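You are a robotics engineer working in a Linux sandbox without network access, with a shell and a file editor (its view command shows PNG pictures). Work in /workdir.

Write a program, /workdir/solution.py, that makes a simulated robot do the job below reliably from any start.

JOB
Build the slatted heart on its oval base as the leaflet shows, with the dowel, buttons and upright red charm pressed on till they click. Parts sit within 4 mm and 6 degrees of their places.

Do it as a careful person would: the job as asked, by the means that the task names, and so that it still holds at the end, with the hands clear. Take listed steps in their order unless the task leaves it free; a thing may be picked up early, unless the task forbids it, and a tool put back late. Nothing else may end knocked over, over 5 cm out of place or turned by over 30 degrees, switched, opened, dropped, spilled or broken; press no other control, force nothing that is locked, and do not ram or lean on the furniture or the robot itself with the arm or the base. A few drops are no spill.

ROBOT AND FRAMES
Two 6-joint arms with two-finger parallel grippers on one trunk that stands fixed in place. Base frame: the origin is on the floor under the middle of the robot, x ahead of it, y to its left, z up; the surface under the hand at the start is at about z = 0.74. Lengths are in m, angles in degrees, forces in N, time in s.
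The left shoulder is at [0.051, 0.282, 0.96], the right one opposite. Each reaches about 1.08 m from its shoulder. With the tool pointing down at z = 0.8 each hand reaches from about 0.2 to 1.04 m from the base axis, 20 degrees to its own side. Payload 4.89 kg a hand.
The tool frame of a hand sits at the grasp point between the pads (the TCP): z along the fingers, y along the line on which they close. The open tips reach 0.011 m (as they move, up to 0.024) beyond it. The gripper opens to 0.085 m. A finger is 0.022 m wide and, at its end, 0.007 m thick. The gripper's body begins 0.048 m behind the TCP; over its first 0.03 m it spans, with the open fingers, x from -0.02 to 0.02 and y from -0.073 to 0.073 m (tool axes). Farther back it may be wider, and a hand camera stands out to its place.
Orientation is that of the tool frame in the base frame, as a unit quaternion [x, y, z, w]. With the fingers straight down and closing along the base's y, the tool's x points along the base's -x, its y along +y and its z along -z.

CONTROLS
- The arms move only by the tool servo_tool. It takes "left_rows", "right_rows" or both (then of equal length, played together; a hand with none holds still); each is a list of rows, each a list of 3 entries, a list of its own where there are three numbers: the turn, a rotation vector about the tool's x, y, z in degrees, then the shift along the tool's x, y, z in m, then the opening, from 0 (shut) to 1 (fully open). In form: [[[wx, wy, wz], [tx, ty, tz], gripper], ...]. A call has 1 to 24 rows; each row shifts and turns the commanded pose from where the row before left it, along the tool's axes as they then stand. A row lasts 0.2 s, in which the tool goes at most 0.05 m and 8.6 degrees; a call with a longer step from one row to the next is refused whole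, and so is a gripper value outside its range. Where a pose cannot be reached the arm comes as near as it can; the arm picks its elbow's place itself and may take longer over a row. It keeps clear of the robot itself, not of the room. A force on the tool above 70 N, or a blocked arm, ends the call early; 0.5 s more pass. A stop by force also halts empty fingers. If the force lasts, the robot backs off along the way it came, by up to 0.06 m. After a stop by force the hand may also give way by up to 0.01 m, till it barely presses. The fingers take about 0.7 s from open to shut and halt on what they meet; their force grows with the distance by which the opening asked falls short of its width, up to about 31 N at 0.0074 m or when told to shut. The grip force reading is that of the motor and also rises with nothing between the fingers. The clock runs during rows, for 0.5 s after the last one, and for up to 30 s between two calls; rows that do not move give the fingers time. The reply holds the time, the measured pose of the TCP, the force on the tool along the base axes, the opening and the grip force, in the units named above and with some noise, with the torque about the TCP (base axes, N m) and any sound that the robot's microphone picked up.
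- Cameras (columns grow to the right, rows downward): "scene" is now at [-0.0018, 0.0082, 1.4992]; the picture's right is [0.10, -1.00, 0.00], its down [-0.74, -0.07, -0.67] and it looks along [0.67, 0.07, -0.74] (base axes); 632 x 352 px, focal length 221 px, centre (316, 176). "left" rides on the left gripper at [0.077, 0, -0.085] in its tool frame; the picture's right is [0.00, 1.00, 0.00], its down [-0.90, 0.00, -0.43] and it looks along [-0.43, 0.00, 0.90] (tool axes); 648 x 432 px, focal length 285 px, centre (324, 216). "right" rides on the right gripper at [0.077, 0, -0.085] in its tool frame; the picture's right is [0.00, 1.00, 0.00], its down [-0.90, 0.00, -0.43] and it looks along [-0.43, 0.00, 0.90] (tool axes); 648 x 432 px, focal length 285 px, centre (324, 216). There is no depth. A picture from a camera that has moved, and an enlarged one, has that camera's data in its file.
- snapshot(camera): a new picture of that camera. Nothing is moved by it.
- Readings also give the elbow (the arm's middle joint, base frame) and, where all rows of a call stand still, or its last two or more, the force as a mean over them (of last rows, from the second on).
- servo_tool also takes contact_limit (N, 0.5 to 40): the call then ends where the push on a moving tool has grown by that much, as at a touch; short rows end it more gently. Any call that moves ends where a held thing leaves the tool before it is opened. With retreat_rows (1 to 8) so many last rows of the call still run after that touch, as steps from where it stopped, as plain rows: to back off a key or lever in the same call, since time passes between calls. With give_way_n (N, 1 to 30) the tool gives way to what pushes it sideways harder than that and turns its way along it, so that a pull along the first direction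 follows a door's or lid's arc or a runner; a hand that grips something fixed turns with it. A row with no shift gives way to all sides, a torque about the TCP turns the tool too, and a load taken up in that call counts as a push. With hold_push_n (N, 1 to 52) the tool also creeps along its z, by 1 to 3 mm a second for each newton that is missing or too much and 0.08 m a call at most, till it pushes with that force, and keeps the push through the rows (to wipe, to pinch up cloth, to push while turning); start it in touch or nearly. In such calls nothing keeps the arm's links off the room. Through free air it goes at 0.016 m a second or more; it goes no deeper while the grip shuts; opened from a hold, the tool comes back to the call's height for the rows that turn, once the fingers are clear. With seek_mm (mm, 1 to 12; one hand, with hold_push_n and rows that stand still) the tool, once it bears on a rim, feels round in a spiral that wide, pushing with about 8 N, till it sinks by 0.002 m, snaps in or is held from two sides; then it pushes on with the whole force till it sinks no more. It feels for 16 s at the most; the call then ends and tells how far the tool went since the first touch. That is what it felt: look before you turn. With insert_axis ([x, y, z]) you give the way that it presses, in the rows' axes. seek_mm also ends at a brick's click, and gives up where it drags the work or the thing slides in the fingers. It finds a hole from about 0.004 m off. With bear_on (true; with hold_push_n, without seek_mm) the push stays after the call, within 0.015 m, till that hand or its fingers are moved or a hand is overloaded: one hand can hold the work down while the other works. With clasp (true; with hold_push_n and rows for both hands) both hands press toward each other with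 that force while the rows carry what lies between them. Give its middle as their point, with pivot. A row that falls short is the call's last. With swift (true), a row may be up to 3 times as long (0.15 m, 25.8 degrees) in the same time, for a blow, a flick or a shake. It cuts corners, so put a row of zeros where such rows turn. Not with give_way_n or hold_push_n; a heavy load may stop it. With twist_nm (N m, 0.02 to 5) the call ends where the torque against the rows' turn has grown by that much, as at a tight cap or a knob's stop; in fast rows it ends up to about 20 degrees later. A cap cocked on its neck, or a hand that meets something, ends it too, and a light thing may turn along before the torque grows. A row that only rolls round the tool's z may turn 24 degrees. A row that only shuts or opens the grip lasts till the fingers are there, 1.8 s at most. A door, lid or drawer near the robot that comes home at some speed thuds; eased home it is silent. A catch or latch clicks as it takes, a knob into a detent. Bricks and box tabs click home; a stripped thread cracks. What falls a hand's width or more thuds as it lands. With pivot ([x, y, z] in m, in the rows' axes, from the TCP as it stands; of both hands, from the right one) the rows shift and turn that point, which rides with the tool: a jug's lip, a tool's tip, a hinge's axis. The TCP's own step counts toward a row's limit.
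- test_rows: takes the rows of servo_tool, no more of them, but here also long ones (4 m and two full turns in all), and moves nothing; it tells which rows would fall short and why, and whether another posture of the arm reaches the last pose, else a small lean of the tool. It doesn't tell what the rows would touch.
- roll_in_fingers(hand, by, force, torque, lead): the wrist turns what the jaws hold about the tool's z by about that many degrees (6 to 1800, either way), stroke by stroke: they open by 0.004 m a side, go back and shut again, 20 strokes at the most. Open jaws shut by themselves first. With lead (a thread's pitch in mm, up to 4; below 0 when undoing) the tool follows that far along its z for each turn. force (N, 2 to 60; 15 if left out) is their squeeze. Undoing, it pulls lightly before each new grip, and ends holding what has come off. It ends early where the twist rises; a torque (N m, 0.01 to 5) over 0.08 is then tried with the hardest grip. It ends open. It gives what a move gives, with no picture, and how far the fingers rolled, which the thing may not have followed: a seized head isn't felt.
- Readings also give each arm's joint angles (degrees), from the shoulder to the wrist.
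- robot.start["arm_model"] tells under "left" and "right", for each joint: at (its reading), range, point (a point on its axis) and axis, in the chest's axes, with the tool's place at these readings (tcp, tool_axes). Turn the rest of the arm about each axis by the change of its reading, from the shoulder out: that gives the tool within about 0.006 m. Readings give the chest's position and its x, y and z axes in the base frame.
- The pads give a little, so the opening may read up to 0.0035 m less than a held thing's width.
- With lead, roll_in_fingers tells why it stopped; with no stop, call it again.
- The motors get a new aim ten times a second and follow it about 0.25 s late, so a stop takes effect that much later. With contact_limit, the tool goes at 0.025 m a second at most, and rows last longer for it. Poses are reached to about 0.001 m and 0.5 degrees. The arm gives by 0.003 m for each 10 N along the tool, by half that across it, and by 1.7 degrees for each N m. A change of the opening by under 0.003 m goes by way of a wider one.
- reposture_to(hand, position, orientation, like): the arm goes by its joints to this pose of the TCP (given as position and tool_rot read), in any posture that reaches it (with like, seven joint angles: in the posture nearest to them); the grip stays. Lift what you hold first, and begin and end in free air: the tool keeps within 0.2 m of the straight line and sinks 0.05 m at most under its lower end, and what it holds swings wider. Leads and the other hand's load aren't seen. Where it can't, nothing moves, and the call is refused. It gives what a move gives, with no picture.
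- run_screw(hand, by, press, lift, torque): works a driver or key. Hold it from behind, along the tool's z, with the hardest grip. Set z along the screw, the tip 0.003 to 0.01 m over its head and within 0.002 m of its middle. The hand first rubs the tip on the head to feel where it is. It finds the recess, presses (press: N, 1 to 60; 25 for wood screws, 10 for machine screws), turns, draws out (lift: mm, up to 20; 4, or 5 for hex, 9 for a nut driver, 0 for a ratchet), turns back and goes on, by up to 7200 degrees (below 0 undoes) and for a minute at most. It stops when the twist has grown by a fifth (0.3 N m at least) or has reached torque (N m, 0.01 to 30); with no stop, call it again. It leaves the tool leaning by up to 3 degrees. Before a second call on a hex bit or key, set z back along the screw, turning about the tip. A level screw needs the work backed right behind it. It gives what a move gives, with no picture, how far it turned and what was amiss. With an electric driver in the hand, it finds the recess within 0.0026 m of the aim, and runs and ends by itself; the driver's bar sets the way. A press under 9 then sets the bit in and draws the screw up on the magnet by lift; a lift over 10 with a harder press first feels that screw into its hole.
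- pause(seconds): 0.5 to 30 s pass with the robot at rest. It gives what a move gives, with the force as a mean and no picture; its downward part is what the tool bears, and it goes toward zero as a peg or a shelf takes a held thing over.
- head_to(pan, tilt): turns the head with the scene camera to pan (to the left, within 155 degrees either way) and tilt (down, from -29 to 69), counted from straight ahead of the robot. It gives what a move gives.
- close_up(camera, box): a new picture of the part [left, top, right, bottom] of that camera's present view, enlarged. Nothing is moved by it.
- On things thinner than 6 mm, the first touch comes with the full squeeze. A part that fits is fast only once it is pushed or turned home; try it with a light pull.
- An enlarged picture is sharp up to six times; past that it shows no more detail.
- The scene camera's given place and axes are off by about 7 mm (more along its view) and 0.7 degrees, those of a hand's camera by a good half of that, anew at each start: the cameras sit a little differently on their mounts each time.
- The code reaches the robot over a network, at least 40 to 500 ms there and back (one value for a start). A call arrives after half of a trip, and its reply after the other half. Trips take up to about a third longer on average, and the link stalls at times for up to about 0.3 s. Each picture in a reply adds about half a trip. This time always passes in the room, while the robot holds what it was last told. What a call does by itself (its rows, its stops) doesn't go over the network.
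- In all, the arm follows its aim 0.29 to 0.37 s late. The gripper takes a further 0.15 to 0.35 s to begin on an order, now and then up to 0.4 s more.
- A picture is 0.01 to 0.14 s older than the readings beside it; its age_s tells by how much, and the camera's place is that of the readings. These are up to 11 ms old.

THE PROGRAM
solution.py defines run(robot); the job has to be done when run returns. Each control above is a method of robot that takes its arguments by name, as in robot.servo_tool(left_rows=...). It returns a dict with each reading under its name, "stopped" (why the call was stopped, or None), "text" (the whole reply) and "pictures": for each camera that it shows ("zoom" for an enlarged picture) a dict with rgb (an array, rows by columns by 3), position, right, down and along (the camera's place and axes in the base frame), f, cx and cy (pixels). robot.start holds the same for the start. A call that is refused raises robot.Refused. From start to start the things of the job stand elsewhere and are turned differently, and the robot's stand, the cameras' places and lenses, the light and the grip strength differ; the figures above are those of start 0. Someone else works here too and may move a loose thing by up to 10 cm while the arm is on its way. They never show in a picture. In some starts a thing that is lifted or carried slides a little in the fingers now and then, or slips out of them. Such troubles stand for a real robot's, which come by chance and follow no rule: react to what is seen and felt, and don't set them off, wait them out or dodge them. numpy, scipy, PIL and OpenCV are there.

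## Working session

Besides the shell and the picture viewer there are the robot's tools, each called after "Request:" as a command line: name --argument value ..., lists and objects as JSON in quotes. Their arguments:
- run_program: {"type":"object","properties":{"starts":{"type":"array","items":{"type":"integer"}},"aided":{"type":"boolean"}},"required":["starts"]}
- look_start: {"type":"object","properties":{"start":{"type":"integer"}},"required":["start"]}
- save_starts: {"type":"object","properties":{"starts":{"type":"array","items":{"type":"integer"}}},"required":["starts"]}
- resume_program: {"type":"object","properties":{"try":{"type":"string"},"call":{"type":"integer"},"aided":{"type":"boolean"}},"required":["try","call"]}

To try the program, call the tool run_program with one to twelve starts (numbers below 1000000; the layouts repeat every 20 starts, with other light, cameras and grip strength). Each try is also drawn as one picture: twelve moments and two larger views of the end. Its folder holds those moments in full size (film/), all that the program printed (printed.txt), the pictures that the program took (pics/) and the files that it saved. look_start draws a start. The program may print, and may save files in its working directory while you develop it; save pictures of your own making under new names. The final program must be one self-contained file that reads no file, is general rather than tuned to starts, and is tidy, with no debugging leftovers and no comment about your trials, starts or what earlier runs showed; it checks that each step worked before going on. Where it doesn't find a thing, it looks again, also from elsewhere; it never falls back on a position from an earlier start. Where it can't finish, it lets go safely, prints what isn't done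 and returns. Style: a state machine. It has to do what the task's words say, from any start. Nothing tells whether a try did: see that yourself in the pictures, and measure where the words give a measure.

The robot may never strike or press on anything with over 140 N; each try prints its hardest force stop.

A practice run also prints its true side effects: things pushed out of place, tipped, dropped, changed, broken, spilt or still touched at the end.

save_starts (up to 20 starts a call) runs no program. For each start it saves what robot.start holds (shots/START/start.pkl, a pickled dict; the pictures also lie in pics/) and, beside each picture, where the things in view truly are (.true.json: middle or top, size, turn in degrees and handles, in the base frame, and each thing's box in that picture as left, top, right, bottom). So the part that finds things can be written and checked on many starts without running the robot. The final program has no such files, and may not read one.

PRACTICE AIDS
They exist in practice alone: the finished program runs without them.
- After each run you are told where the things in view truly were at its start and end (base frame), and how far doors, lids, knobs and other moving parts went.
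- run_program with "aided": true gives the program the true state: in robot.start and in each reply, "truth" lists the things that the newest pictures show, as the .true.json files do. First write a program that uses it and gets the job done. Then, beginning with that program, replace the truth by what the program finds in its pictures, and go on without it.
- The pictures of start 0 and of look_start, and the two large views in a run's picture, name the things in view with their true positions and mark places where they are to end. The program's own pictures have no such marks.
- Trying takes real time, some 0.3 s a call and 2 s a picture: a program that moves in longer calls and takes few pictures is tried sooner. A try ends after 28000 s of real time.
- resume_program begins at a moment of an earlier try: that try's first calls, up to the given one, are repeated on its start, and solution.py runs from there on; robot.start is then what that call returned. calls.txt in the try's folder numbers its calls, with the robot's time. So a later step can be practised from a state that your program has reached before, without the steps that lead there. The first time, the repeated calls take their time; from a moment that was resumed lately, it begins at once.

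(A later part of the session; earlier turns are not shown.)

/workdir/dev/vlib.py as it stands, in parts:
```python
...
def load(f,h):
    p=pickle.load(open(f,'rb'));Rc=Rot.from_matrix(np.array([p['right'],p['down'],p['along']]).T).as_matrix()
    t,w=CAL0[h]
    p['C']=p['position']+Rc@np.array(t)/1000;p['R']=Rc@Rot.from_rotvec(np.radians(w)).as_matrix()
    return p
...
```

View /workdir/start0/pics/000_scene.png

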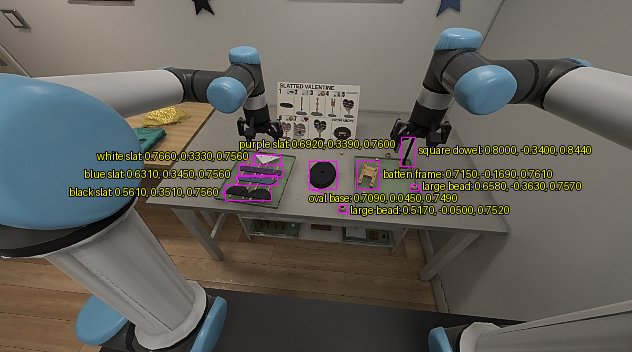

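```bash
cd /workdir; ls pics runs/004_start0 runs/004_start0/pics runs/003_start0 runs/002_start0 runs/005_start0; cat dev/vlib.py dev/mont.py dev/truth_table.py; cat shots/0/pics/000_scene.true.json | head -60
```

```text
pics:
a.png
b.png
c.png
d.png
e.png
f.png
m.png
m2.png
o_black.png
o_blue.png
o_purple.png
o_white.png
sheet0.png
sheet1.png

runs/002_start0:
calls.txt
film
film.png
pics
printed.txt
solution.py

runs/003_start0:
calls.txt
film
film.png
pics
printed.txt
solution.py

runs/004_start0:
L0.pkl
L1.pkl
L2.pkl
L3.pkl
Lall.pkl
base.pkl
base_s.pkl
basehole.pkl
bead.pkl
black.pkl
blue.pkl
button.pkl
button_s.pkl
calls.txt
charm.pkl
charm_s.pkl
dowel_s.pkl
film
film.png
frame.pkl
frame_s.pkl
frame_s2.pkl
pics
printed.txt
purple.pkl
solution.py
white.pkl

runs/004_start0/pics:
000_left.json
000_left.png
000_right.json
000_right.png
000_scene.json
000_scene.png
003_zoom.json
003_zoom.png
004_zoom.json
004_zoom.png
007_left.json
007_left.png
008_zoom.json
008_zoom.png
009_zoom.json
009_zoom.png
013_left.json
013_left.png
014_zoom.json
014_zoom.png
016_left.json
016_left.png
017_zoom.json
017_zoom.png
019_left.json
019_left.png
020_zoom.json
020_zoom.png
023_left.json
023_left.png
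024_zoom.json
024_zoom.png
028_right.json
028_right.png
029_zoom.json
029_zoom.png
031_right.json
031_right.png
032_zoom.json
032_zoom.png
034_right.json
034_right.png
036_zoom.json
036_zoom.png
038_right.json
038_right.png
039_zoom.json
039_zoom.png
041_right.json
041_right.png
042_zoom.json
042_zoom.png
045_right.json
045_right.png
046_zoom.json
046_zoom.png
048_right.json
048_right.png
049_zoom.json
049_zoom.png
052_right.json
052_right.png
053_zoom.json
053_zoom.png
055_right.json
055_right.png
056_zoom.json
056_zoom.png
058_right.json
058_right.png
059_zoom.json
059_zoom.png
062_right.json
062_right.png
063_zoom.json
063_zoom.png
067_right.json
067_right.png
068_zoom.json
068_zoom.png

runs/005_start0:
calib.pkl
calls.txt
film
film.png
pics
printed.txt
solution.py
import pickle,numpy as np,cv2
from scipy.spatial.transform import Rotation as Rot
np.set_printoptions(precision=3,suppress=True,linewidth=200)
CAL0={'left':([1.518,-4.361,3.463],[0.137,-0.139,0.471]),'right':([2.323,-0.65,-6.9],[-0.176,-0.063,-0.127])}
def load(f,h):
    p=pickle.load(open(f,'rb'));Rc=Rot.from_matrix(np.array([p['right'],p['down'],p['along']]).T).as_matrix()
    t,w=CAL0[h]
    p['C']=p['position']+Rc@np.array(t)/1000;p['R']=Rc@Rot.from_rotvec(np.radians(w)).as_matrix()
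    return p
def proj(p,P):
    q=(np.asarray(P)-p['C'])@p['R']
    return np.stack([p['cx']+p['f']*q[...,0]/q[...,2],p['cy']+p['f']*q[...,1]/q[...,2]],-1)
def ortho(p,c,yaw,w,h,res):
    a=np.radians(yaw);ex=np.array([np.cos(a),np.sin(a),0]);ey=np.array([-np.sin(a),np.cos(a),0])
    u=(np.arange(int(w/res))+.5)*res-w/2;v=h/2-(np.arange(int(h/res))+.5)*res
    P=np.array(c)+u[None,:,None]*ex+v[:,None,None]*ey
    uv=proj(p,P).astype('float32')-0.5
    return cv2.remap(p['rgb'],uv[...,0],uv[...,1],cv2.INTER_CUBIC)
import sys,pickle,glob,os
from PIL import Image,ImageDraw
import numpy as np
# usage: mont.py out cols [opts] files...
out=sys.argv[1];cols=int(sys.argv[2]);fs=sys.argv[3:]
rot=False;sc=1;gam=1
while fs[0].startswith('-'):
    o=fs.pop(0)
    if o=='-r':rot=True
    elif o.startswith('-s'):sc=float(o[2:])
    elif o.startswith('-g'):gam=float(o[2:])
ims=[]
for f in fs:
    im=Image.fromarray(pickle.load(open(f,'rb'))['rgb']) if f.endswith('pkl') else Image.open(f).convert('RGB')
    if gam!=1: im=Image.fromarray((255*(np.asarray(im)/255.)**gam).astype('uint8'))
    if rot:im=im.rotate(180)
    if sc!=1: im=im.resize((int(im.width*sc),int(im.height*sc)),Image.LANCZOS)
    ImageDraw.Draw(im).text((3,3),os.path.basename(f),fill=(255,255,0))
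    ims.append(im)
w=max(i.width for i in ims);h=max(i.height for i in ims)
W=Image.new('RGB',(w*cols,h*((len(ims)+cols-1)//cols)))
for k,i in enumerate(ims):W.paste(i,((k%cols)*w,(k//cols)*h))
W.save('pics/'+out+'.png')
import json,pickle
for i in range(20):
    t=json.load(open(f'shots/{i}/pics/000_scene.true.json'))['things']
    s=pickle.load(open(f'shots/{i}/start.pkl','rb'))
    out=[]
    for o in t:
        if o['name'] in('wooden button','large bead'): continue
        out.append(f"{o['name'].split()[0]}:{o['centre'][0]:.2f},{o['centre'][1]:.2f},{o['foot_top_z'][0]:.3f},{o['yaw']:.0f}")
    print(i,len(t),' '.join(out))
    b=[o['centre'] for o in t if o['name'] in('wooden button','large bead')]
    import numpy as np
    b=np.array(b);print('    small',b.min(0),b.max(0), 'tilts',set(o['tilt'] for o in t), s['left_position'],s['right_position'],s['chest position'])
import collections
sz=collections.defaultdict(set)
for i in range(20):
    for o in json.load(open(f'shots/{i}/pics/000_scene.true.json'))['things']: sz[o['name']].add(tuple(o['size']))
print(dict(sz))
{"time_s": 0.0, "things": [{"name": "oval base", "centre": [0.709, 0.045, 0.749], "size": [0.176, 0.128, 0.019], "yaw": 173.0, "tilt": 0, "foot_top_z": [0.74, 0.759], "box": [309, 161, 336, 189]}, {"name": "large bead", "centre": [0.658, -0.363, 0.757], "size": [0.03, 0.028, 0.023], "yaw": -70.0, "tilt": 0, "foot_top_z": [0.745, 0.768], "box": [410, 184, 418, 190]}, {"name": "large bead", "centre": [0.863, -0.278, 0.752], "size": [0.03, 0.028, 0.023], "yaw": 15.0, "tilt": 0, "foot_top_z": [0.74, 0.763]}, {"name": "large bead", "centre": [0.517, -0.05, 0.752], "size": [0.03, 0.028, 0.023], "yaw": 122.0, "tilt": 0, "foot_top_z": [0.74, 0.763], "box": [338, 205, 346, 212]}, {"name": "batten frame", "centre":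 [0.715, -0.169, 0.761], "size": [0.068, 0.141, 0.032], "yaw": 73.0, "tilt": 0, "foot_top_z": [0.745, 0.777], "box": [357, 161, 379, 189]}, {"name": "white slat", "centre": [0.766, 0.333, 0.756], "size": [0.135, 0.061, 0.006], "yaw": -95.0, "tilt": 0, "foot_top_z": [0.753, 0.759], "box": [255, 154, 280, 165]}, {"name": "blue slat", "centre": [0.631, 0.345, 0.756], "size": [0.193, 0.028, 0.006], "yaw": -95.0, "tilt": 0, "foot_top_z": [0.753, 0.759], "box": [237, 175, 277, 185]}, {"name": "purple slat", "centre": [0.692, 0.339, 0.76], "size": [0.209, 0.031, 0.014], "yaw": -95.0, "tilt": 0, "foot_top_z": [0.753, 0.767], "box": [239, 165, 282, 176]}, {"name": "black slat", "centre": [0.561, 0.351, 0.756], "size": [0.206, 0.053, 0.006], "yaw": -95.0, "tilt": 0, "foot_top_z": [0.753, 0.759], "box": [225, 185, 271, 200]}, {"name": "square dowel", "centre": [0.8, -0.34, 0.844], "size": [0.022, 0.022, 0.199], "yaw": -90.0, "tilt": 0, "foot_top_z": [0.745, 0.944], "box": [401, 137, 415, 166]}, {"name": "wooden button", "centre": [0.864, -0.043, 0.747], "size": [0.016, 0.015, 0.013], "yaw": 93.0, "tilt": 0, "foot_top_z": [0.74, 0.753]}, {"name": "wooden button", "centre": [0.56, -0.322, 0.752], "size": [0.016, 0.015, 0.013], "yaw": -54.0, "tilt": 0, "foot_top_z": [0.745, 0.758]}, {"name": "wooden button", "centre": [0.733, -0.398, 0.747], "size": [0.016, 0.015, 0.013], "yaw": -170.0, "tilt": 0, "foot_top_z": [0.74, 0.753]}, {"name": "wooden button", "centre": [0.948, -0.344, 0.747], "size": [0.016, 0.015, 0.013], "yaw": -29.0, "tilt": 0, "foot_top_z": [0.74, 0.753]}, {"name": "wooden button", "centre": [0.826, -0.219, 0.752], "size": [0.016, 0.015, 0.013], "yaw": -159.0, "tilt": 0, "foot_top_z": [0.745, 0.758]}, {"name": "wooden button", "centre": [0.589, -0.014, 0.747], "size": [0.016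, 0.015, 0.013], "yaw": -173.0, "tilt": 0, "foot_top_z": [0.74, 0.753]}]}
```

View /workdir/start0/pics/000_right.png

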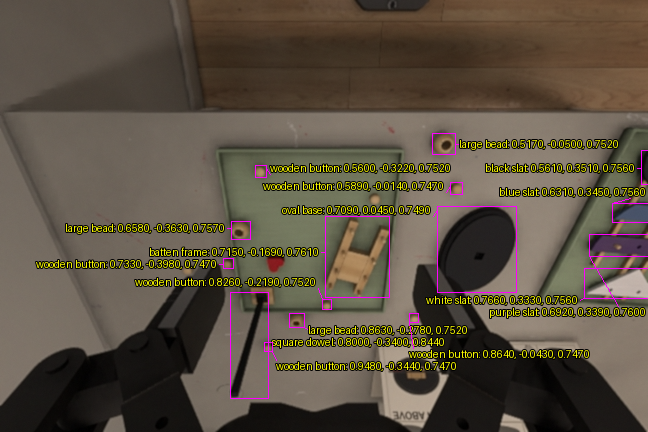

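```bash
cd /workdir; python3 dev/truth_table.py; python3 - <<'E'
import pickle,numpy as np
from PIL import Image,ImageDraw
for k in range(2):
    W=Image.new('RGB',(648*3,432*4))
    for j in range(10):
        i=k*10+j
        s=pickle.load(open(f'shots/{i}/start.pkl','rb'))
        im=Image.fromarray(s['pictures']['right']['rgb']).rotate(180)
        ImageDraw.Draw(im).text((3,3),str(i),fill=(255,255,0))
        W.paste(im,((j%3)*648,(j//3)*432))
    W.save(f'pics/r{k}.png')
E
```

```text
0 16 oval:0.71,0.04,0.740,173 batten:0.71,-0.17,0.745,73 white:0.77,0.33,0.753,-95 blue:0.63,0.34,0.753,-95 purple:0.69,0.34,0.753,-95 black:0.56,0.35,0.753,-95 square:0.80,-0.34,0.745,-90
    small [ 0.517 -0.398  0.747] [ 0.948 -0.014  0.757] tilts {0} [0.5836, 0.2503, 1.0136] [0.513, -0.2262, 1.0832] [0.0001, 0.0002, 0.9601]
1 16 oval:0.54,-0.02,0.740,157 batten:0.32,-0.07,0.740,-91 white:0.51,0.29,0.753,-91 blue:0.37,0.29,0.753,-91 purple:0.43,0.29,0.753,-91 black:0.30,0.30,0.753,-91 square:0.55,-0.39,0.745,-90
    small [ 0.396 -0.466  0.747] [ 0.71  -0.172  0.757] tilts {0} [0.5503, 0.1065, 1.0358] [0.5501, -0.3969, 0.9906] [-0.0002, 0.0, 0.9599]
2 16 oval:0.35,0.04,0.740,-114 batten:0.57,0.02,0.740,1 white:0.51,0.32,0.753,-93 blue:0.38,0.32,0.753,-93 purple:0.44,0.32,0.753,-93 black:0.31,0.33,0.753,-93 square:0.55,-0.39,0.745,-90 red:0.55,-0.21,0.745,33 slat:0.41,0.32,0.740,-93 heart:0.78,0.05,0.740,-102
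    small [ 0.245 -0.421  0.747] [ 0.64  -0.111  0.757] tilts {0} [0.5773, 0.2857, 1.0183] [0.67, -0.237, 1.0336] [-0.0001, 0.0002, 0.9599]
3 16 oval:0.81,0.02,0.740,171 batten:0.84,-0.17,0.745,-90 white:0.88,0.36,0.753,-98 blue:0.75,0.38,0.753,-98 purple:0.78,0.16,0.740,8 black:0.68,0.39,0.753,-98 square:0.90,-0.34,0.745,-90
    small [ 0.594 -0.421  0.747] [1.027 0.055 0.757] tilts {0} [0.6586, 0.2904, 1.0767] [0.5784, -0.3095, 1.063] [-0.0, -0.0001, 0.96]
4 16 oval:0.85,0.05,0.740,-87 batten:0.68,-0.02,0.740,-104 white:0.89,0.35,0.753,-103 blue:0.75,0.38,0.753,-103 purple:0.81,0.36,0.753,-103 black:0.69,0.39,0.753,-103 square:0.90,-0.34,0.745,-90
    small [ 0.603 -0.43   0.747] [1.056 0.096 0.752] tilts {0} [0.7067, 0.3074, 1.0141] [0.6537, -0.2924, 0.9974] [-0.0001, 0.0002, 0.96]
5 16 oval:0.64,-0.12,0.740,-103 batten:0.58,-0.37,0.745,103 white:0.64,0.19,0.753,-90 blue:0.35,0.16,0.740,90 purple:0.51,0.03,0.740,1 black:0.44,0.19,0.753,-90 square:0.65,-0.49,0.745,-90
    small [ 0.381 -0.474  0.747] [ 0.84  -0.021  0.757] tilts {0} [0.5462, 0.1251, 1.075] [0.5239, -0.4614, 1.0753] [0.0, -0.0002, 0.9601]
6 16 oval:0.79,0.02,0.740,103 batten:0.81,-0.25,0.745,-147 white:0.85,0.31,0.753,-93 blue:0.71,0.32,0.753,-93 purple:0.78,0.31,0.753,-93 black:0.64,0.32,0.753,-93 square:0.85,-0.39,0.745,-90
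    small [ 0.54  -0.503  0.747] [0.915 0.103 0.757] tilts {0} [0.6674, 0.2466, 1.0665] [0.5494, -0.2916, 1.0441] [-0.0, -0.0001, 0.96]
7 16 oval:0.80,0.01,0.740,-176 batten:0.71,-0.16,0.745,83 white:0.80,0.34,0.753,-94 blue:0.66,0.34,0.753,-94 purple:0.72,0.34,0.753,-94 black:0.59,0.35,0.753,-94 square:0.80,-0.34,0.745,-90
    small [ 0.55  -0.485  0.747] [0.822 0.061 0.757] tilts {0} [0.582, 0.1639, 1.0818] [0.6607, -0.4117, 0.985] [0.0001, -0.0002, 0.9602]
8 16 oval:0.60,0.05,0.740,-89 batten:0.61,-0.21,0.745,82 white:0.62,0.35,0.753,-95 blue:0.43,0.07,0.740,-144 purple:0.52,0.33,0.753,97 black:0.42,0.37,0.753,-95 square:0.65,-0.34,0.745,-90 red:0.47,-0.19,0.745,61
    small [ 0.517 -0.458  0.747] [ 0.797 -0.074  0.757] tilts {0} [0.6237, 0.298, 1.066] [0.6258, -0.3075, 1.0447] [0.0001, -0.0001, 0.96]
9 16 oval:0.72,0.02,0.740,78 batten:0.53,0.06,0.740,-104 white:0.71,0.30,0.753,-95 blue:0.58,0.31,0.753,-95 purple:0.64,0.30,0.753,-95 black:0.51,0.32,0.753,-95 square:0.75,-0.39,0.745,-90
    small [ 0.529 -0.412  0.747] [ 0.852 -0.106  0.757] tilts {0} [0.6876, 0.3245, 1.0436] [0.6661, -0.3299, 1.0297] [-0.0, -0.0, 0.96]
10 16 oval:0.53,0.16,0.740,-72 batten:0.28,0.17,0.740,173 white:0.55,0.42,0.753,-91 blue:0.41,0.42,0.753,-91 purple:0.47,0.42,0.753,-91 black:0.34,0.42,0.753,-91 square:0.55,-0.29,0.745,-90
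    small [ 0.243 -0.389  0.747] [0.62  0.14  0.757] tilts {0, 180} [0.4937, 0.4083, 1.0259] [0.5547, -0.0803, 1.0027] [0.0, -0.0001, 0.9599]
11 16 oval:0.69,0.05,0.740,79 batten:0.69,-0.23,0.745,-90 white:0.73,0.32,0.753,-94 blue:0.60,0.33,0.753,-94 purple:0.66,0.33,0.753,-94 black:0.53,0.34,0.753,-94 square:0.75,-0.41,0.745,-90
    small [ 0.45  -0.321  0.747] [0.835 0.126 0.752] tilts {0} [0.6967, 0.1761, 0.9832] [0.5326, -0.3212, 1.0121] [-0.0001, -0.0001, 0.9601]
12 16 oval:0.51,-0.13,0.740,-104 batten:0.48,-0.34,0.745,-136 white:0.53,0.14,0.753,-90 blue:0.40,0.14,0.753,-90 purple:0.46,0.14,0.753,-90 black:0.33,0.14,0.753,-90 square:0.55,-0.49,0.745,-90 heart:0.77,-0.01,0.740,-89 button:0.43,-0.40,0.740,-90
    small [ 0.345 -0.617  0.747] [ 0.632 -0.076  0.757] tilts {0} [0.5569, 0.0621, 1.0759] [0.5814, -0.5468, 1.0387] [-0.0, -0.0, 0.96]
13 16 oval:0.52,0.00,0.740,-95 batten:0.49,-0.22,0.745,-90 white:0.52,0.32,0.753,-91 blue:0.33,0.09,0.740,-146 purple:0.45,0.33,0.753,-91 black:0.31,0.33,0.753,-91 square:0.55,-0.39,0.745,-90 red:0.25,-0.21,0.740,-76
    small [ 0.241 -0.525  0.747] [ 0.57  -0.003  0.757] tilts {0} [0.5724, 0.2795, 1.0648] [0.5303, -0.1813, 0.9962] [-0.0002, -0.0001, 0.9599]
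14 16 oval:0.58,0.00,0.740,27 batten:0.59,-0.22,0.745,-90 white:0.63,0.29,0.753,-98 blue:0.49,0.32,0.753,-98 purple:0.55,0.31,0.753,-98 black:0.42,0.33,0.753,-98 square:0.65,-0.39,0.745,-90
    small [ 0.345 -0.473  0.747] [0.776 0.041 0.752] tilts {0} [0.5463, 0.1261, 1.074] [0.6525, -0.3137, 1.0249] [0.0, 0.0001, 0.9602]
15 16 oval:0.54,0.01,0.740,-86 batten:0.49,-0.22,0.745,-27 white:0.55,0.38,0.753,-91 blue:0.30,0.12,0.740,-84 purple:0.47,0.38,0.753,-91 black:0.34,0.38,0.753,-91 square:0.55,-0.34,0.745,-90
    small [ 0.253 -0.42   0.747] [0.608 0.127 0.757] tilts {0} [0.5497, 0.1087, 0.9906] [0.6879, -0.4055, 1.0681] [-0.0001, -0.0002, 0.9598]
16 16 oval:0.83,0.05,0.740,175 batten:0.79,-0.12,0.745,-90 white:0.84,0.35,0.753,-91 blue:0.70,0.35,0.753,-91 purple:0.77,0.35,0.753,-91 black:0.64,0.36,0.753,-91 square:0.85,-0.29,0.745,-90
    small [ 0.584 -0.397  0.747] [0.722 0.139 0.757] tilts {0} [0.5372, 0.1602, 1.0807] [0.6124, -0.2636, 1.054] [-0.0001, -0.0001, 0.9599]
17 16 oval:0.61,-0.12,0.740,174 batten:0.54,-0.32,0.745,-90 white:0.57,0.13,0.753,-89 blue:0.44,0.12,0.753,-89 purple:0.50,0.12,0.753,-89 black:0.37,0.12,0.753,-89 square:0.60,-0.49,0.745,-90
    small [ 0.295 -0.469  0.747] [ 0.688 -0.083  0.757] tilts {0} [0.5576, 0.0565, 1.0354] [0.5745, -0.4713, 0.9875] [0.0002, -0.0001, 0.9599]
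18 16 oval:0.57,-0.02,0.740,177 batten:0.48,-0.26,0.745,99 white:0.58,0.27,0.753,-79 blue:0.45,0.24,0.753,-79 purple:0.51,0.26,0.753,-79 black:0.38,0.23,0.753,-79 square:0.60,-0.44,0.745,-90 red:0.60,-0.37,0.745,-127
    small [ 0.336 -0.5    0.747] [ 0.731 -0.028  0.752] tilts {0} [0.6031, 0.149, 1.0406] [0.5451, -0.3206, 1.0385] [0.0, -0.0001, 0.96]
19 16 oval:0.55,-0.03,0.740,-75 batten:0.49,-0.27,0.745,104 white:0.57,0.26,0.753,-101 blue:0.44,0.28,0.753,-101 purple:0.50,0.27,0.753,-101 black:0.37,0.30,0.753,-101 square:0.60,-0.44,0.745,-90
    small [ 0.309 -0.452  0.747] [ 0.762 -0.03   0.757] tilts {0} [0.5856, 0.1583, 1.0063] [0.5868, -0.3498, 1.0213] [-0.0, -0.0002, 0.9598]
{'oval base': {(0.176, 0.128, 0.019)}, 'large bead': {(0.03, 0.028, 0.023)}, 'batten frame': {(0.068, 0.141, 0.032)}, 'white slat': {(0.135, 0.061, 0.006)}, 'blue slat': {(0.193, 0.028, 0.006)}, 'purple slat': {(0.209, 0.031, 0.014)}, 'black slat': {(0.206, 0.053, 0.006)}, 'square dowel': {(0.022, 0.022, 0.199)}, 'wooden button': {(0.016, 0.015, 0.013)}, 'red heart charm': {(0.034, 0.031, 0.013)}, 'slat tray': {(0.28, 0.32, 0.016)}, 'heart leaflet': {(0.42, 0.193, 0.265)}, 'button tray': {(0.28, 0.32, 0.017)}}
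```

View /workdir/pics/r0.png

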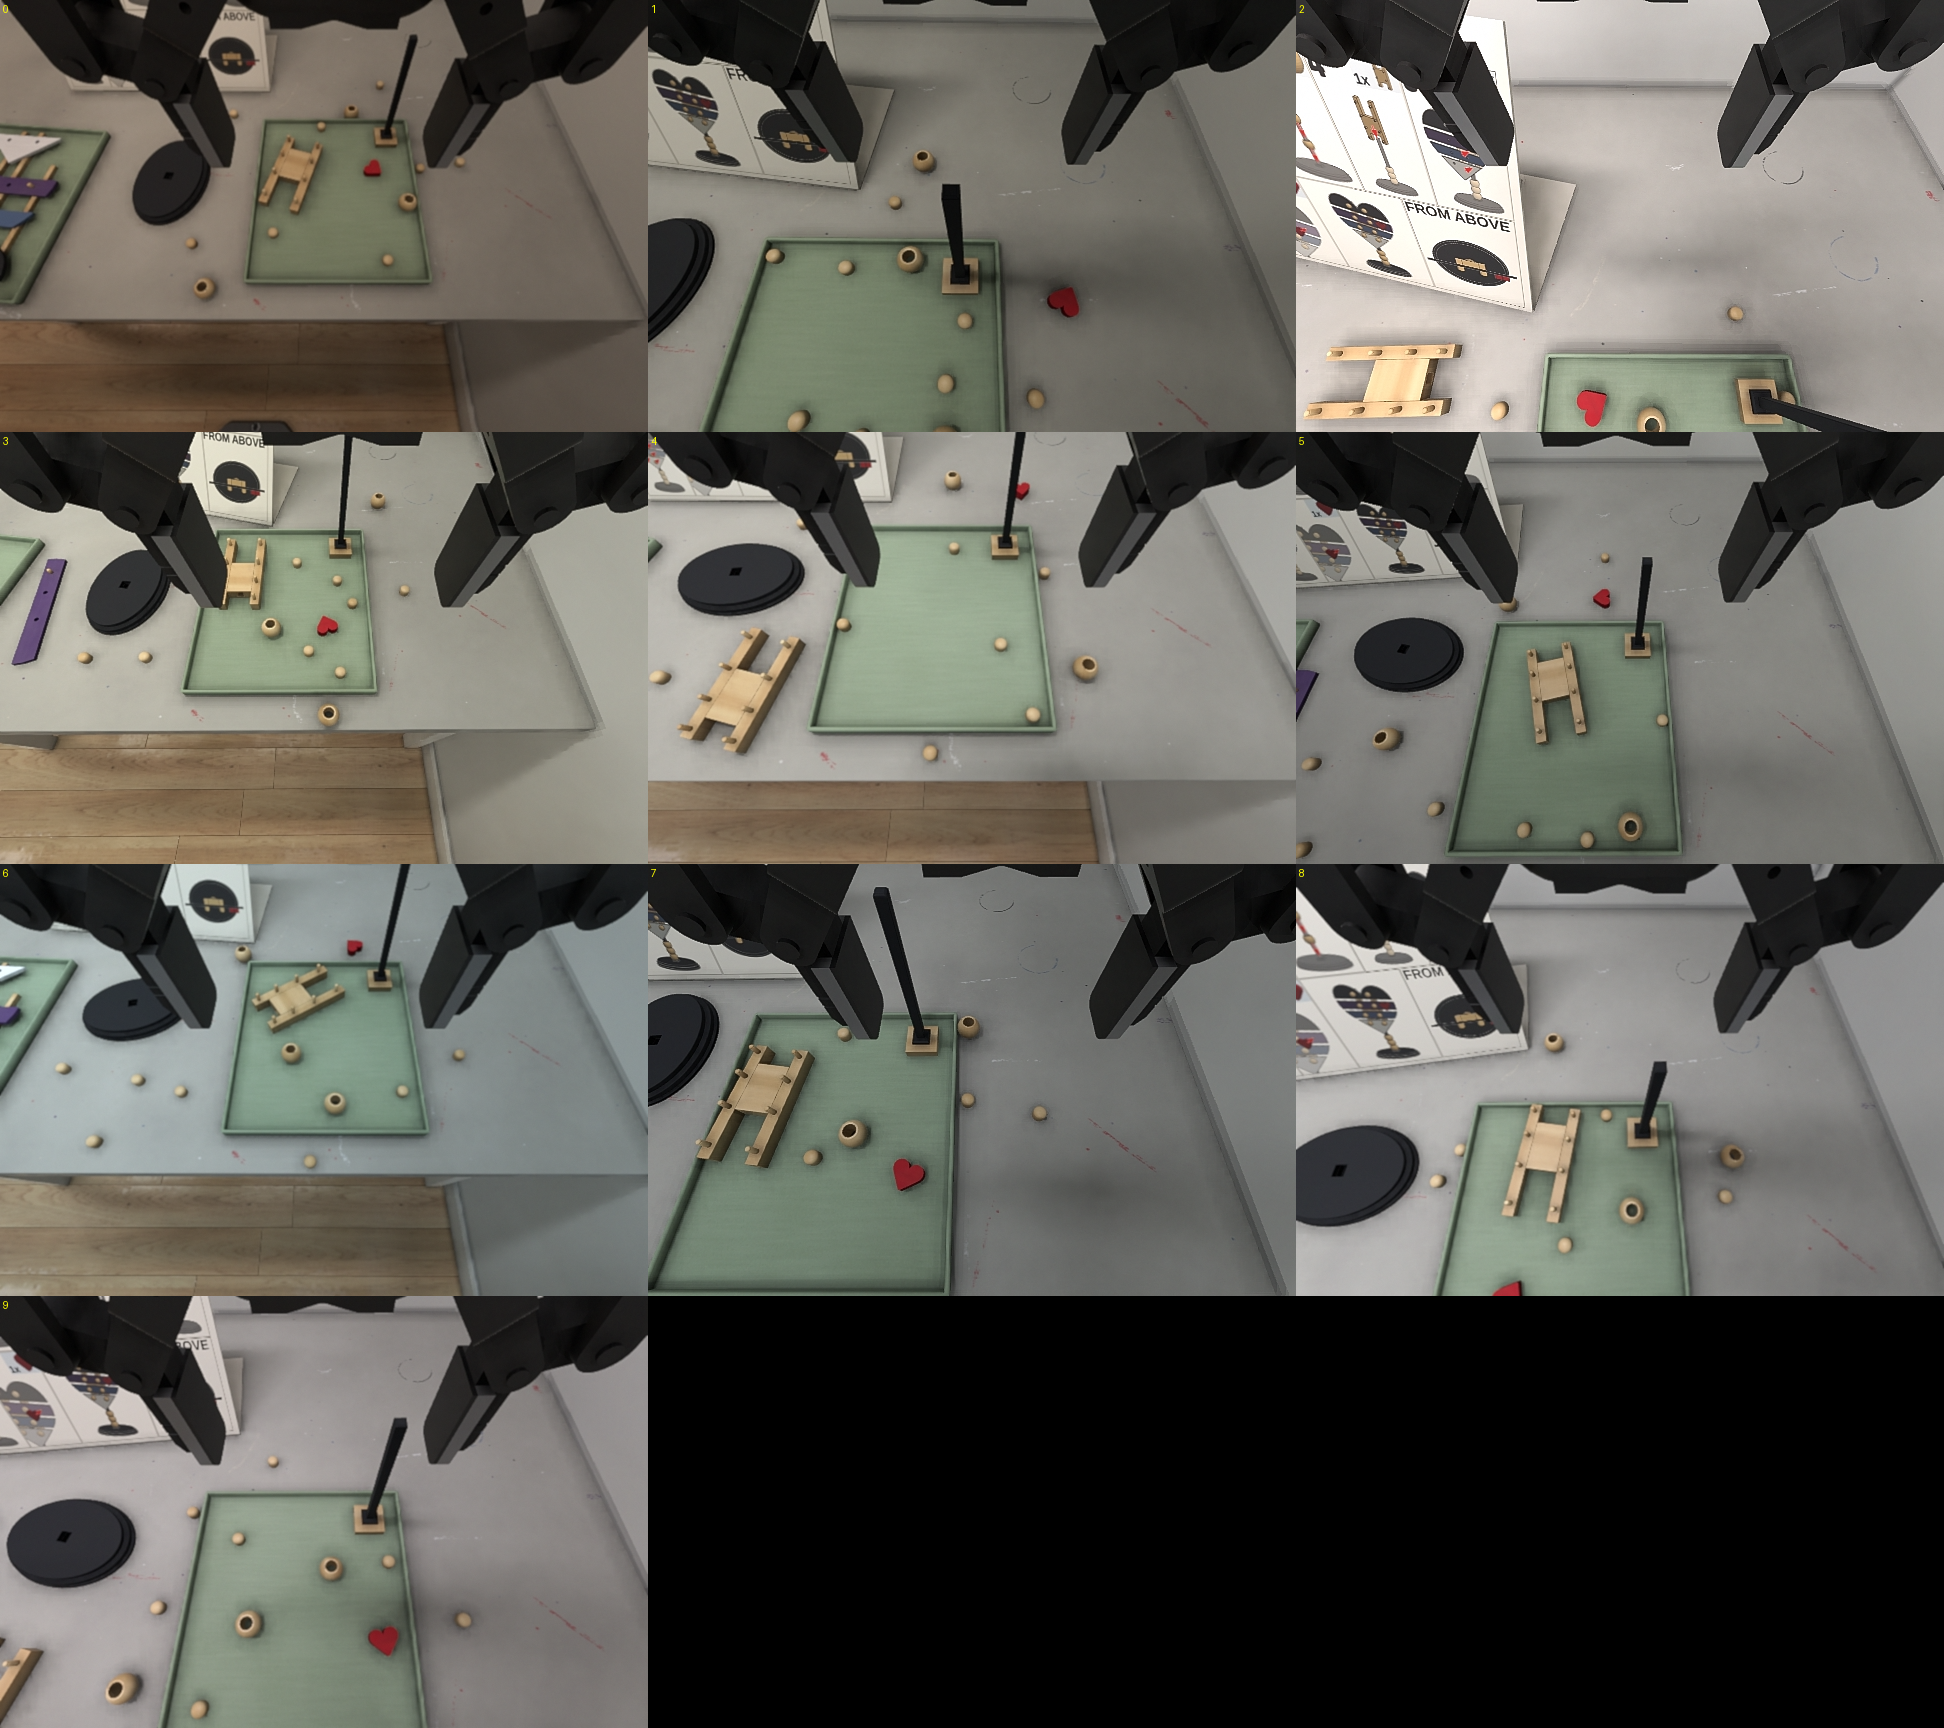

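```bash
cd /workdir; python3 - <<'E'
import json,glob
for i in range(20):
    seen=set()
    for f in glob.glob(f'shots/{i}/pics/*.true.json'):
        for o in json.load(open(f))['things']:
            if o['tilt']!=0: print(i,f,o)
            seen.add((o['name'],tuple(o['centre'])))
    print(i,len(seen),end='; ')
E
cat runs/011_start0/printed.txt | tail -30; cat dev/e9.py
```

```text
0 16; 1 16; 2 16; 3 16; 4 16; 5 16; 6 16; 7 16; 8 16; 9 16; 10 shots/10/pics/000_scene.true.json {'name': 'large bead', 'centre': [0.62, 0.004, 0.752], 'size': [0.03, 0.028, 0.023], 'yaw': -16.0, 'tilt': 180, 'foot_top_z': [0.74, 0.763], 'box': [346, 115, 355, 124]}
10 shots/10/pics/000_right.true.json {'name': 'large bead', 'centre': [0.62, 0.004, 0.752], 'size': [0.03, 0.028, 0.023], 'yaw': -16.0, 'tilt': 180, 'foot_top_z': [0.74, 0.763], 'box': [379, 192, 403, 216]}
10 shots/10/pics/000_left.true.json {'name': 'large bead', 'centre': [0.62, 0.004, 0.752], 'size': [0.03, 0.028, 0.023], 'yaw': -16.0, 'tilt': 180, 'foot_top_z': [0.74, 0.763], 'box': [39, 226, 67, 246]}
10 16; 11 16; 12 16; 13 16; 14 16; 15 16; 16 16; 17 16; 18 16; 19 16;  t=169.3 r [ 0.6198 -0.2703  0.7758] e[-0.2 -0.3  0.8] r[ 0.  -0.1  0.3] F[-0.08, 0.17, 0.0] M[0.03, 0.0, 0.01] gap 0.0172 0.0  
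TOUCH 0.2 t=171.5 r [ 0.6197 -0.2703  0.7692] e[-0.3 -0.3  4.5] r[0.  0.  0.3] F[-1.91, -0.32, 7.23] M[0.0, 0.06, 0.02] gap 0.0172 0.1  
 t=173.3 r [ 0.6196 -0.2705  0.7755] e[-0.4 -0.5  0.5] r[0.  0.  0.3] F[0.05, 0.06, -0.03] M[0.0, 0.01, 0.04] gap 0.0002 25.5  
TOUCH 0 t=175.6 r [ 0.6193 -0.2702  0.7689] e[-0.7 -0.2  3.9] r[0.  0.  0.3] F[-1.72, -0.24, 7.37] M[0.03, 0.02, -0.05] gap 0.0002 21.2  
 t=176.6 r [ 0.6204 -0.2703  0.8004] e[ 0.4 -0.3  0.4] r[ 0.  -0.1  0.3] F[-1.3, -0.1, -0.1] M[0.0, 0.02, 0.04] gap 0.0002 24.9  
 t=178.5 r [ 0.5597 -0.322   0.8067] e[-0.3  0.   1.7] r[0.  0.  0.3] F[-1.4, 0.0, -0.2] M[0.03, -0.02, -0.01] gap 0.03 0.0  
 t=179.8 r [ 0.5607 -0.3218  0.7721] e[0.7 0.2 1.6] r[0.  0.  0.3] F[-0.7, 0.4, 0.1] M[0.0, -0.02, 0.04] gap 0.03 0.0  
grip t=181.4 r [ 0.5607 -0.3219  0.7722] e[0.7 0.1 1.7] r[0.  0.  0.3] F[0.13, -0.02, 0.09] M[0.02, -0.02, -0.01] gap 0.016 30.5  
 t=183.2 r [ 0.5594 -0.3221  0.9461] e[-0.6 -0.1  1.1] r[0.  0.  0.3] F[-0.2, -0.1, -0.5] M[0.01, 0.04, -0.01] gap 0.016 30.8  
 t=187.8 r [ 0.6551 -0.0977  0.9671] e[-0.4  0.1  0.8] r[-0.1 -0.2  0.1] F[0.6, 0.3, 0.1] M[0.0, -0.03, 0.02] gap 0.016 31.2  
 t=190.1 r [ 0.6963 -0.0246  0.9658] e[-1.7 -0.5 -0.5] r[-0.1 -0.2  0.1] F[-0.7, -0.9, 0.2] M[0.02, -0.01, 0.0] gap 0.016 31.0  
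 t=192.6 r [ 0.7036 -0.0109  0.9665] e[-1.9  0.3  0.2] r[-0.1 -0.2  0.1] F[0.3, 0.0, 0.0] M[-0.01, -0.01, 0.01] gap 0.016 31.4  
in0 t=194.3 r [ 0.7049 -0.0095  0.9665] e[-1.6 -0.1  0.2] r[-0.1 -0.2  0.1] F[-0.03, -0.06, -0.05] M[0.03, 0.01, 0.01] gap 0.016 30.8  
in1 t=195.9 r [ 0.7055 -0.0076  0.9666] e[-2.   0.1  0.3] r[-0.1 -0.2  0.1] F[-0.1, -0.58, -0.16] M[-0.03, 0.0, 0.0] gap 0.016 31.2  
in2 t=197.5 r [ 0.7074 -0.0059  0.9669] e[-1.1  0.1  0.6] r[-0.2 -0.2 -0. ] F[-0.12, -0.27, -0.04] M[-0.01, 0.01, 0.02] gap 0.016 30.4  
   TRUE oval base [0.711, 0.044, 0.749] 153.0 0 [0.74, 0.759]
   TRUE batten frame [0.708, 0.038, 0.953] -22.0 90 [0.883, 1.024]
   TRUE square dowel [0.711, 0.044, 0.844] -117.0 0 [0.745, 0.944]
in3 t=199.6 r [ 0.708  -0.0039  0.967 ] e[-1.5  0.3  0.7] r[-0.1 -0.2  0.1] F[-0.35, -0.58, 0.21] M[0.01, -0.02, -0.02] gap 0.016 30.9  
in4 t=201.2 r [ 0.709  -0.0024  0.9672] e[-1.5  0.1  0.9] r[-0.1 -0.2  0.1] F[-0.57, -0.07, 0.17] M[0.01, -0.02, 0.03] gap 0.016 30.4  
in5 t=202.9 r [ 0.7106 -0.0008  0.9673] e[-0.9 -0.   1. ] r[-0.1 -0.2  0.1] F[-0.25, -0.51, -0.1] M[0.01, 0.0, -0.03] gap 0.016 30.4  
   TRUE oval base [0.715, 0.044, 0.75] 157.0 0 [0.74, 0.759]
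   TRUE batten frame [0.713, 0.037, 0.953] -18.0 90 [0.883, 1.024]
   TRUE square dowel [0.715, 0.044, 0.845] -113.0 0 [0.745, 0.944]
in6 t=204.9 r [0.7113 0.0009 0.9672] e[-1.2 -0.1  0.9] r[-0.1 -0.2  0.1] F[0.05, -0.84, 0.22] M[-0.03, 0.02, 0.01] gap 0.016 31.1  
in7 t=206.6 r [0.712  0.0033 0.9674] e[-1.5  0.6  1.1] r[-0.1 -0.2  0.1] F[-0.25, -0.4, 0.38] M[0.02, 0.04, 0.02] gap 0.016 30.4  
in8 t=208.2 r [0.713  0.0042 0.9671] e[-1.5 -0.2  0.8] r[-0.1 -0.2  0.1] F[-0.51, -0.15, 0.0] M[-0.01, 0.03, -0.04] gap 0.016 30.9  
   TRUE oval base [0.719, 0.044, 0.75] 160.0 0 [0.74, 0.759]
   TRUE batten frame [0.717, 0.037, 0.953] -14.0 90 [0.883, 1.024]
   TRUE square dowel [0.719, 0.044, 0.844] -109.0 0 [0.745, 0.944]
def run(robot):
    d=Dev(robot);h='right'
    R=Rz(60)@Ry(-90)@DOWN
    d.c[h]=(d.c[h][0],R)
    d.move(h,V(0.58,-0.2,1.0))
    d.move(h,V(0.62,-0.27,0.85),DOWN)
    for g in(1,0.8,0.6,0.4,0.3,0.2,0):
        d.move(h,V(0.62,-0.27,0.775),DOWN,g=g,still=4)
        zz=0.745+0.011+0.013*np.sqrt(1-g*g)
        d.move(h,V(0.62,-0.27,zz-0.004),DOWN,v=0.004,still=4,tag=f'TOUCH {g}')
    d.move(h,V(0.62,-0.27,0.80),DOWN)
    B=V(0.56,-0.322,0.745)
    d.move(h,B+V(0,0,0.06),DOWN,g=0.35)
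    d.move(h,B+V(0,0,0.0255),DOWN,v=0.02)
    d.grip(h,0)
    d.move(h,B+V(0,0,0.2),DOWN)
    d.zoom(h,B+V(0,0,0.18),0.03,'g0')
    f=R[:,2];ex=V(f[1],-f[0],0)
    tip=V(0.707,0.044,0.9535+0.0128)-f*0.023+ex*(0.027-0.0007)
    T=tip-f*0.0255
    d.move(h,T-f*0.1,R)
    d.move(h,T-f*0.015,R)
    d.zoom(h,tip-f*0.01,0.03,'g1')
    d.move(h,T,R)
    for k in range(9):
        d.by(h,f*0.002,still=3,tag=f'in{k}')
        if k in(2,5,8):d.truth('base','dowel','frame')
    d.zoom(h,tip,0.03,'g2')
```

View /workdir/pics/r1.png

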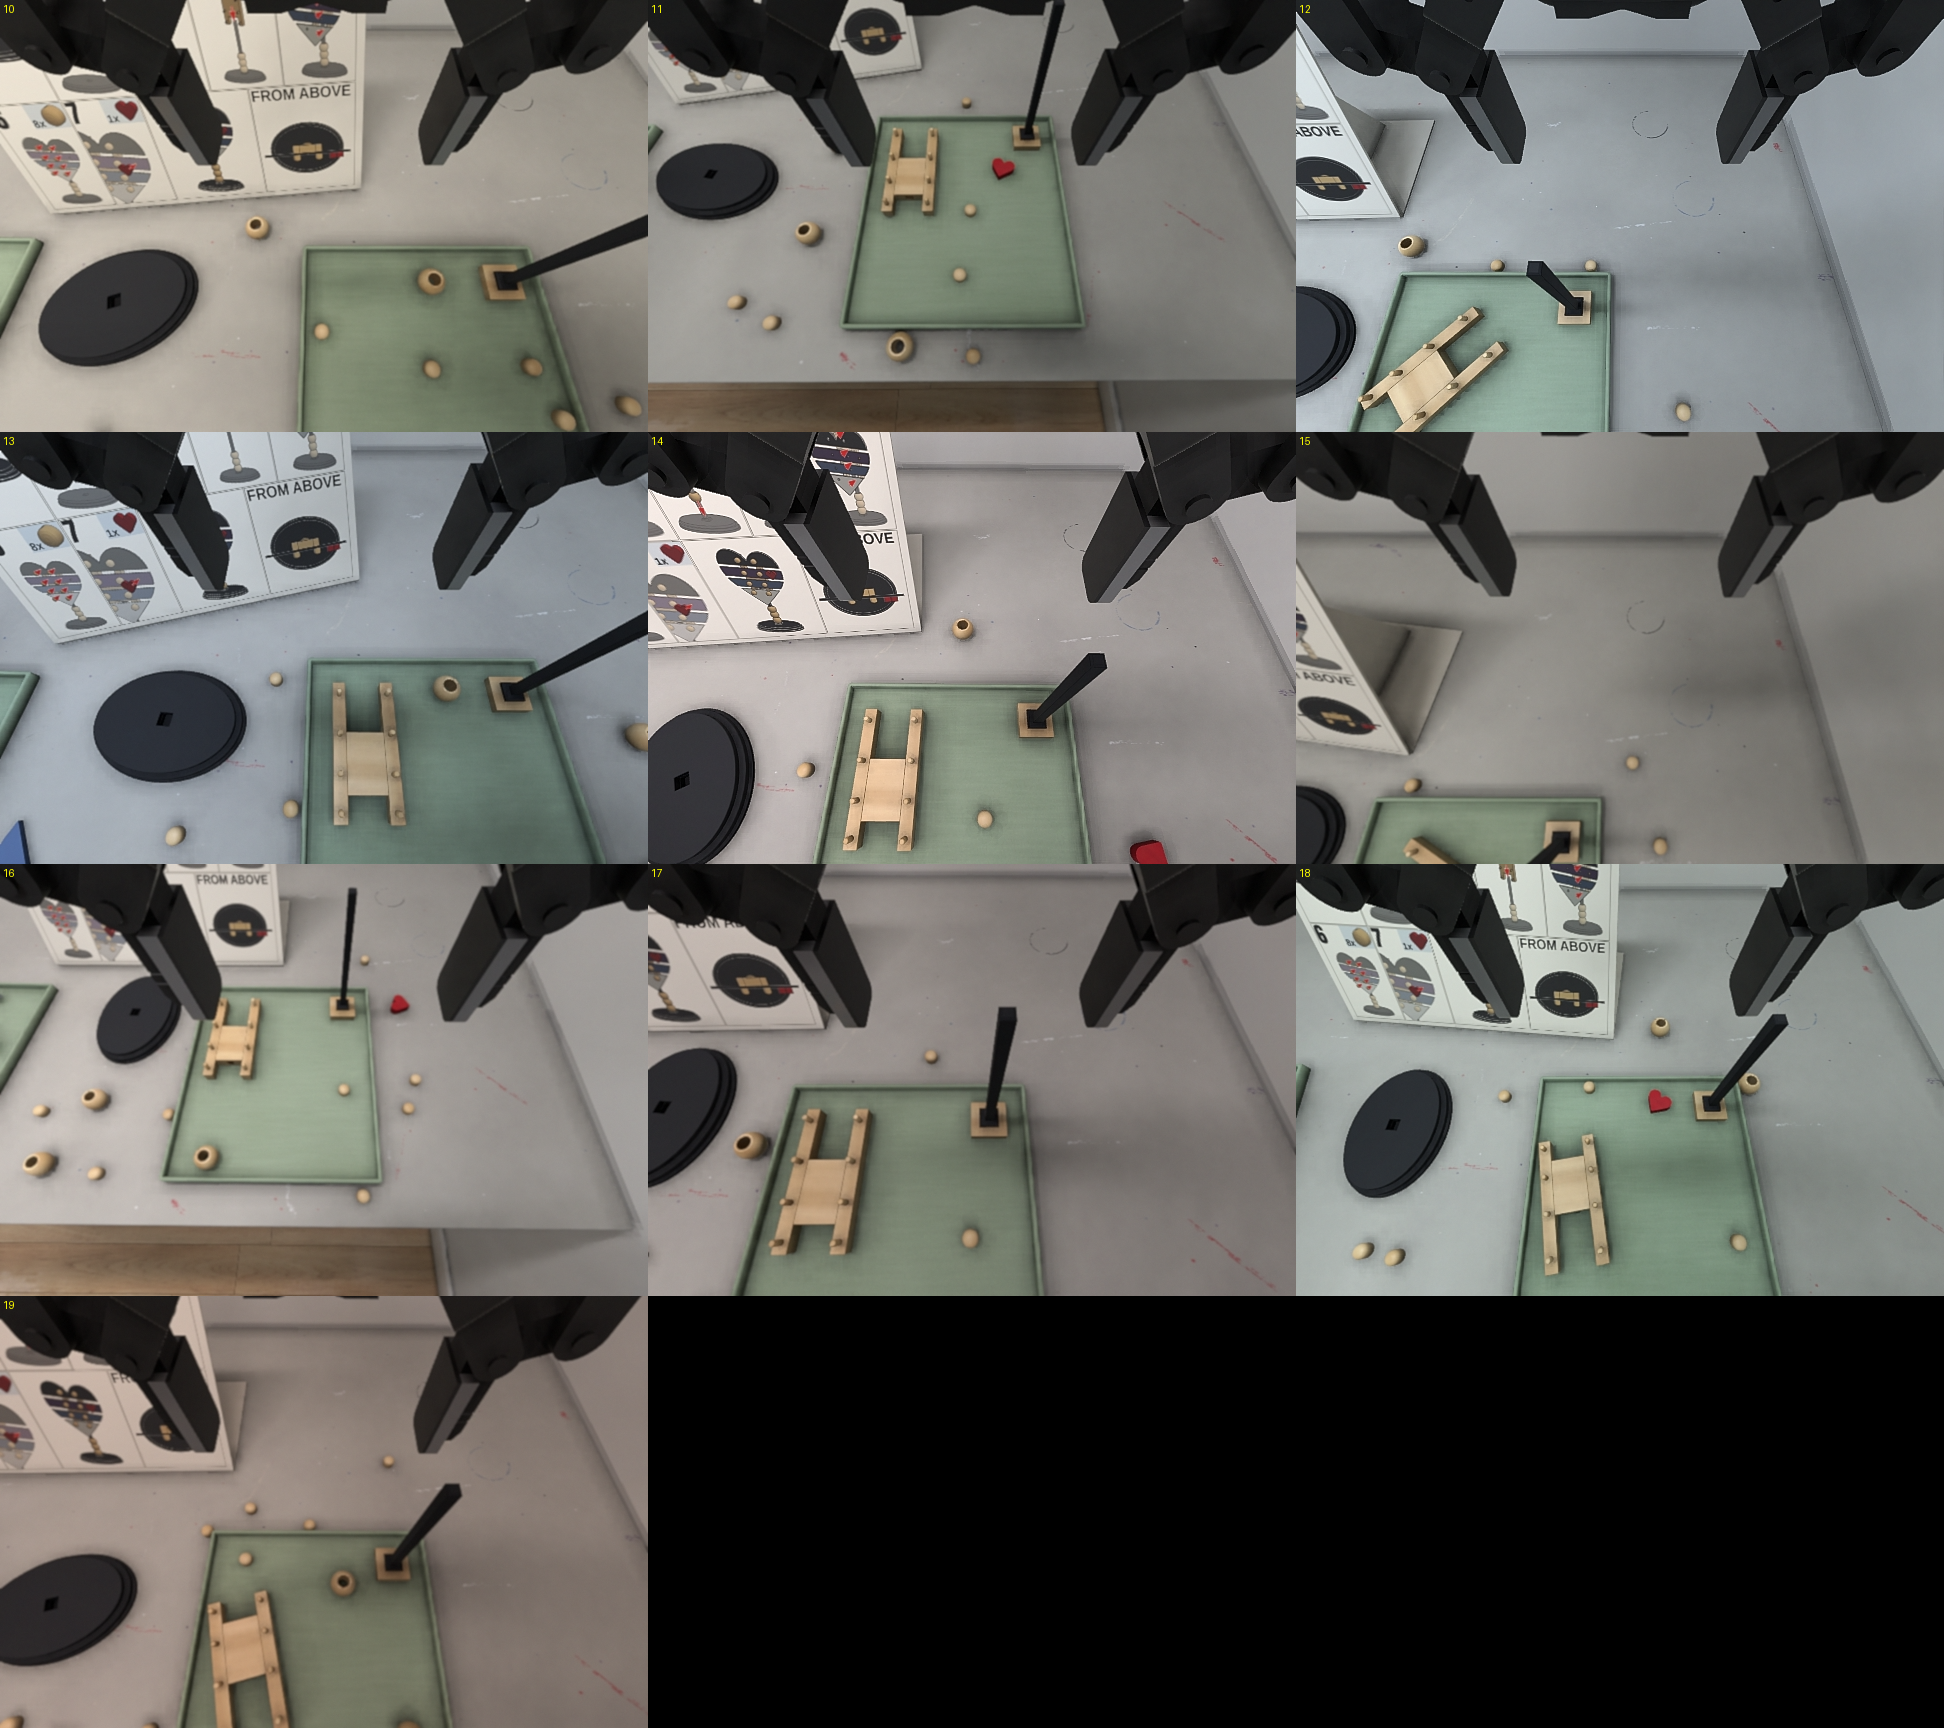

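```bash
cd /workdir; python3 dev/mont.py m 3 -r runs/004_start0/{frame,frame_s,frame_s2,charm,charm_s,button_s}.pkl runs/011_start0/g{0,1,2}.pkl runs/010_start0/f2.pkl runs/009_start0/f{0,1}.pkl; python3 dev/mont.py m2 2 runs/004_start0/L{0,1,2,3}.pkl
```

```text
(no output)
```

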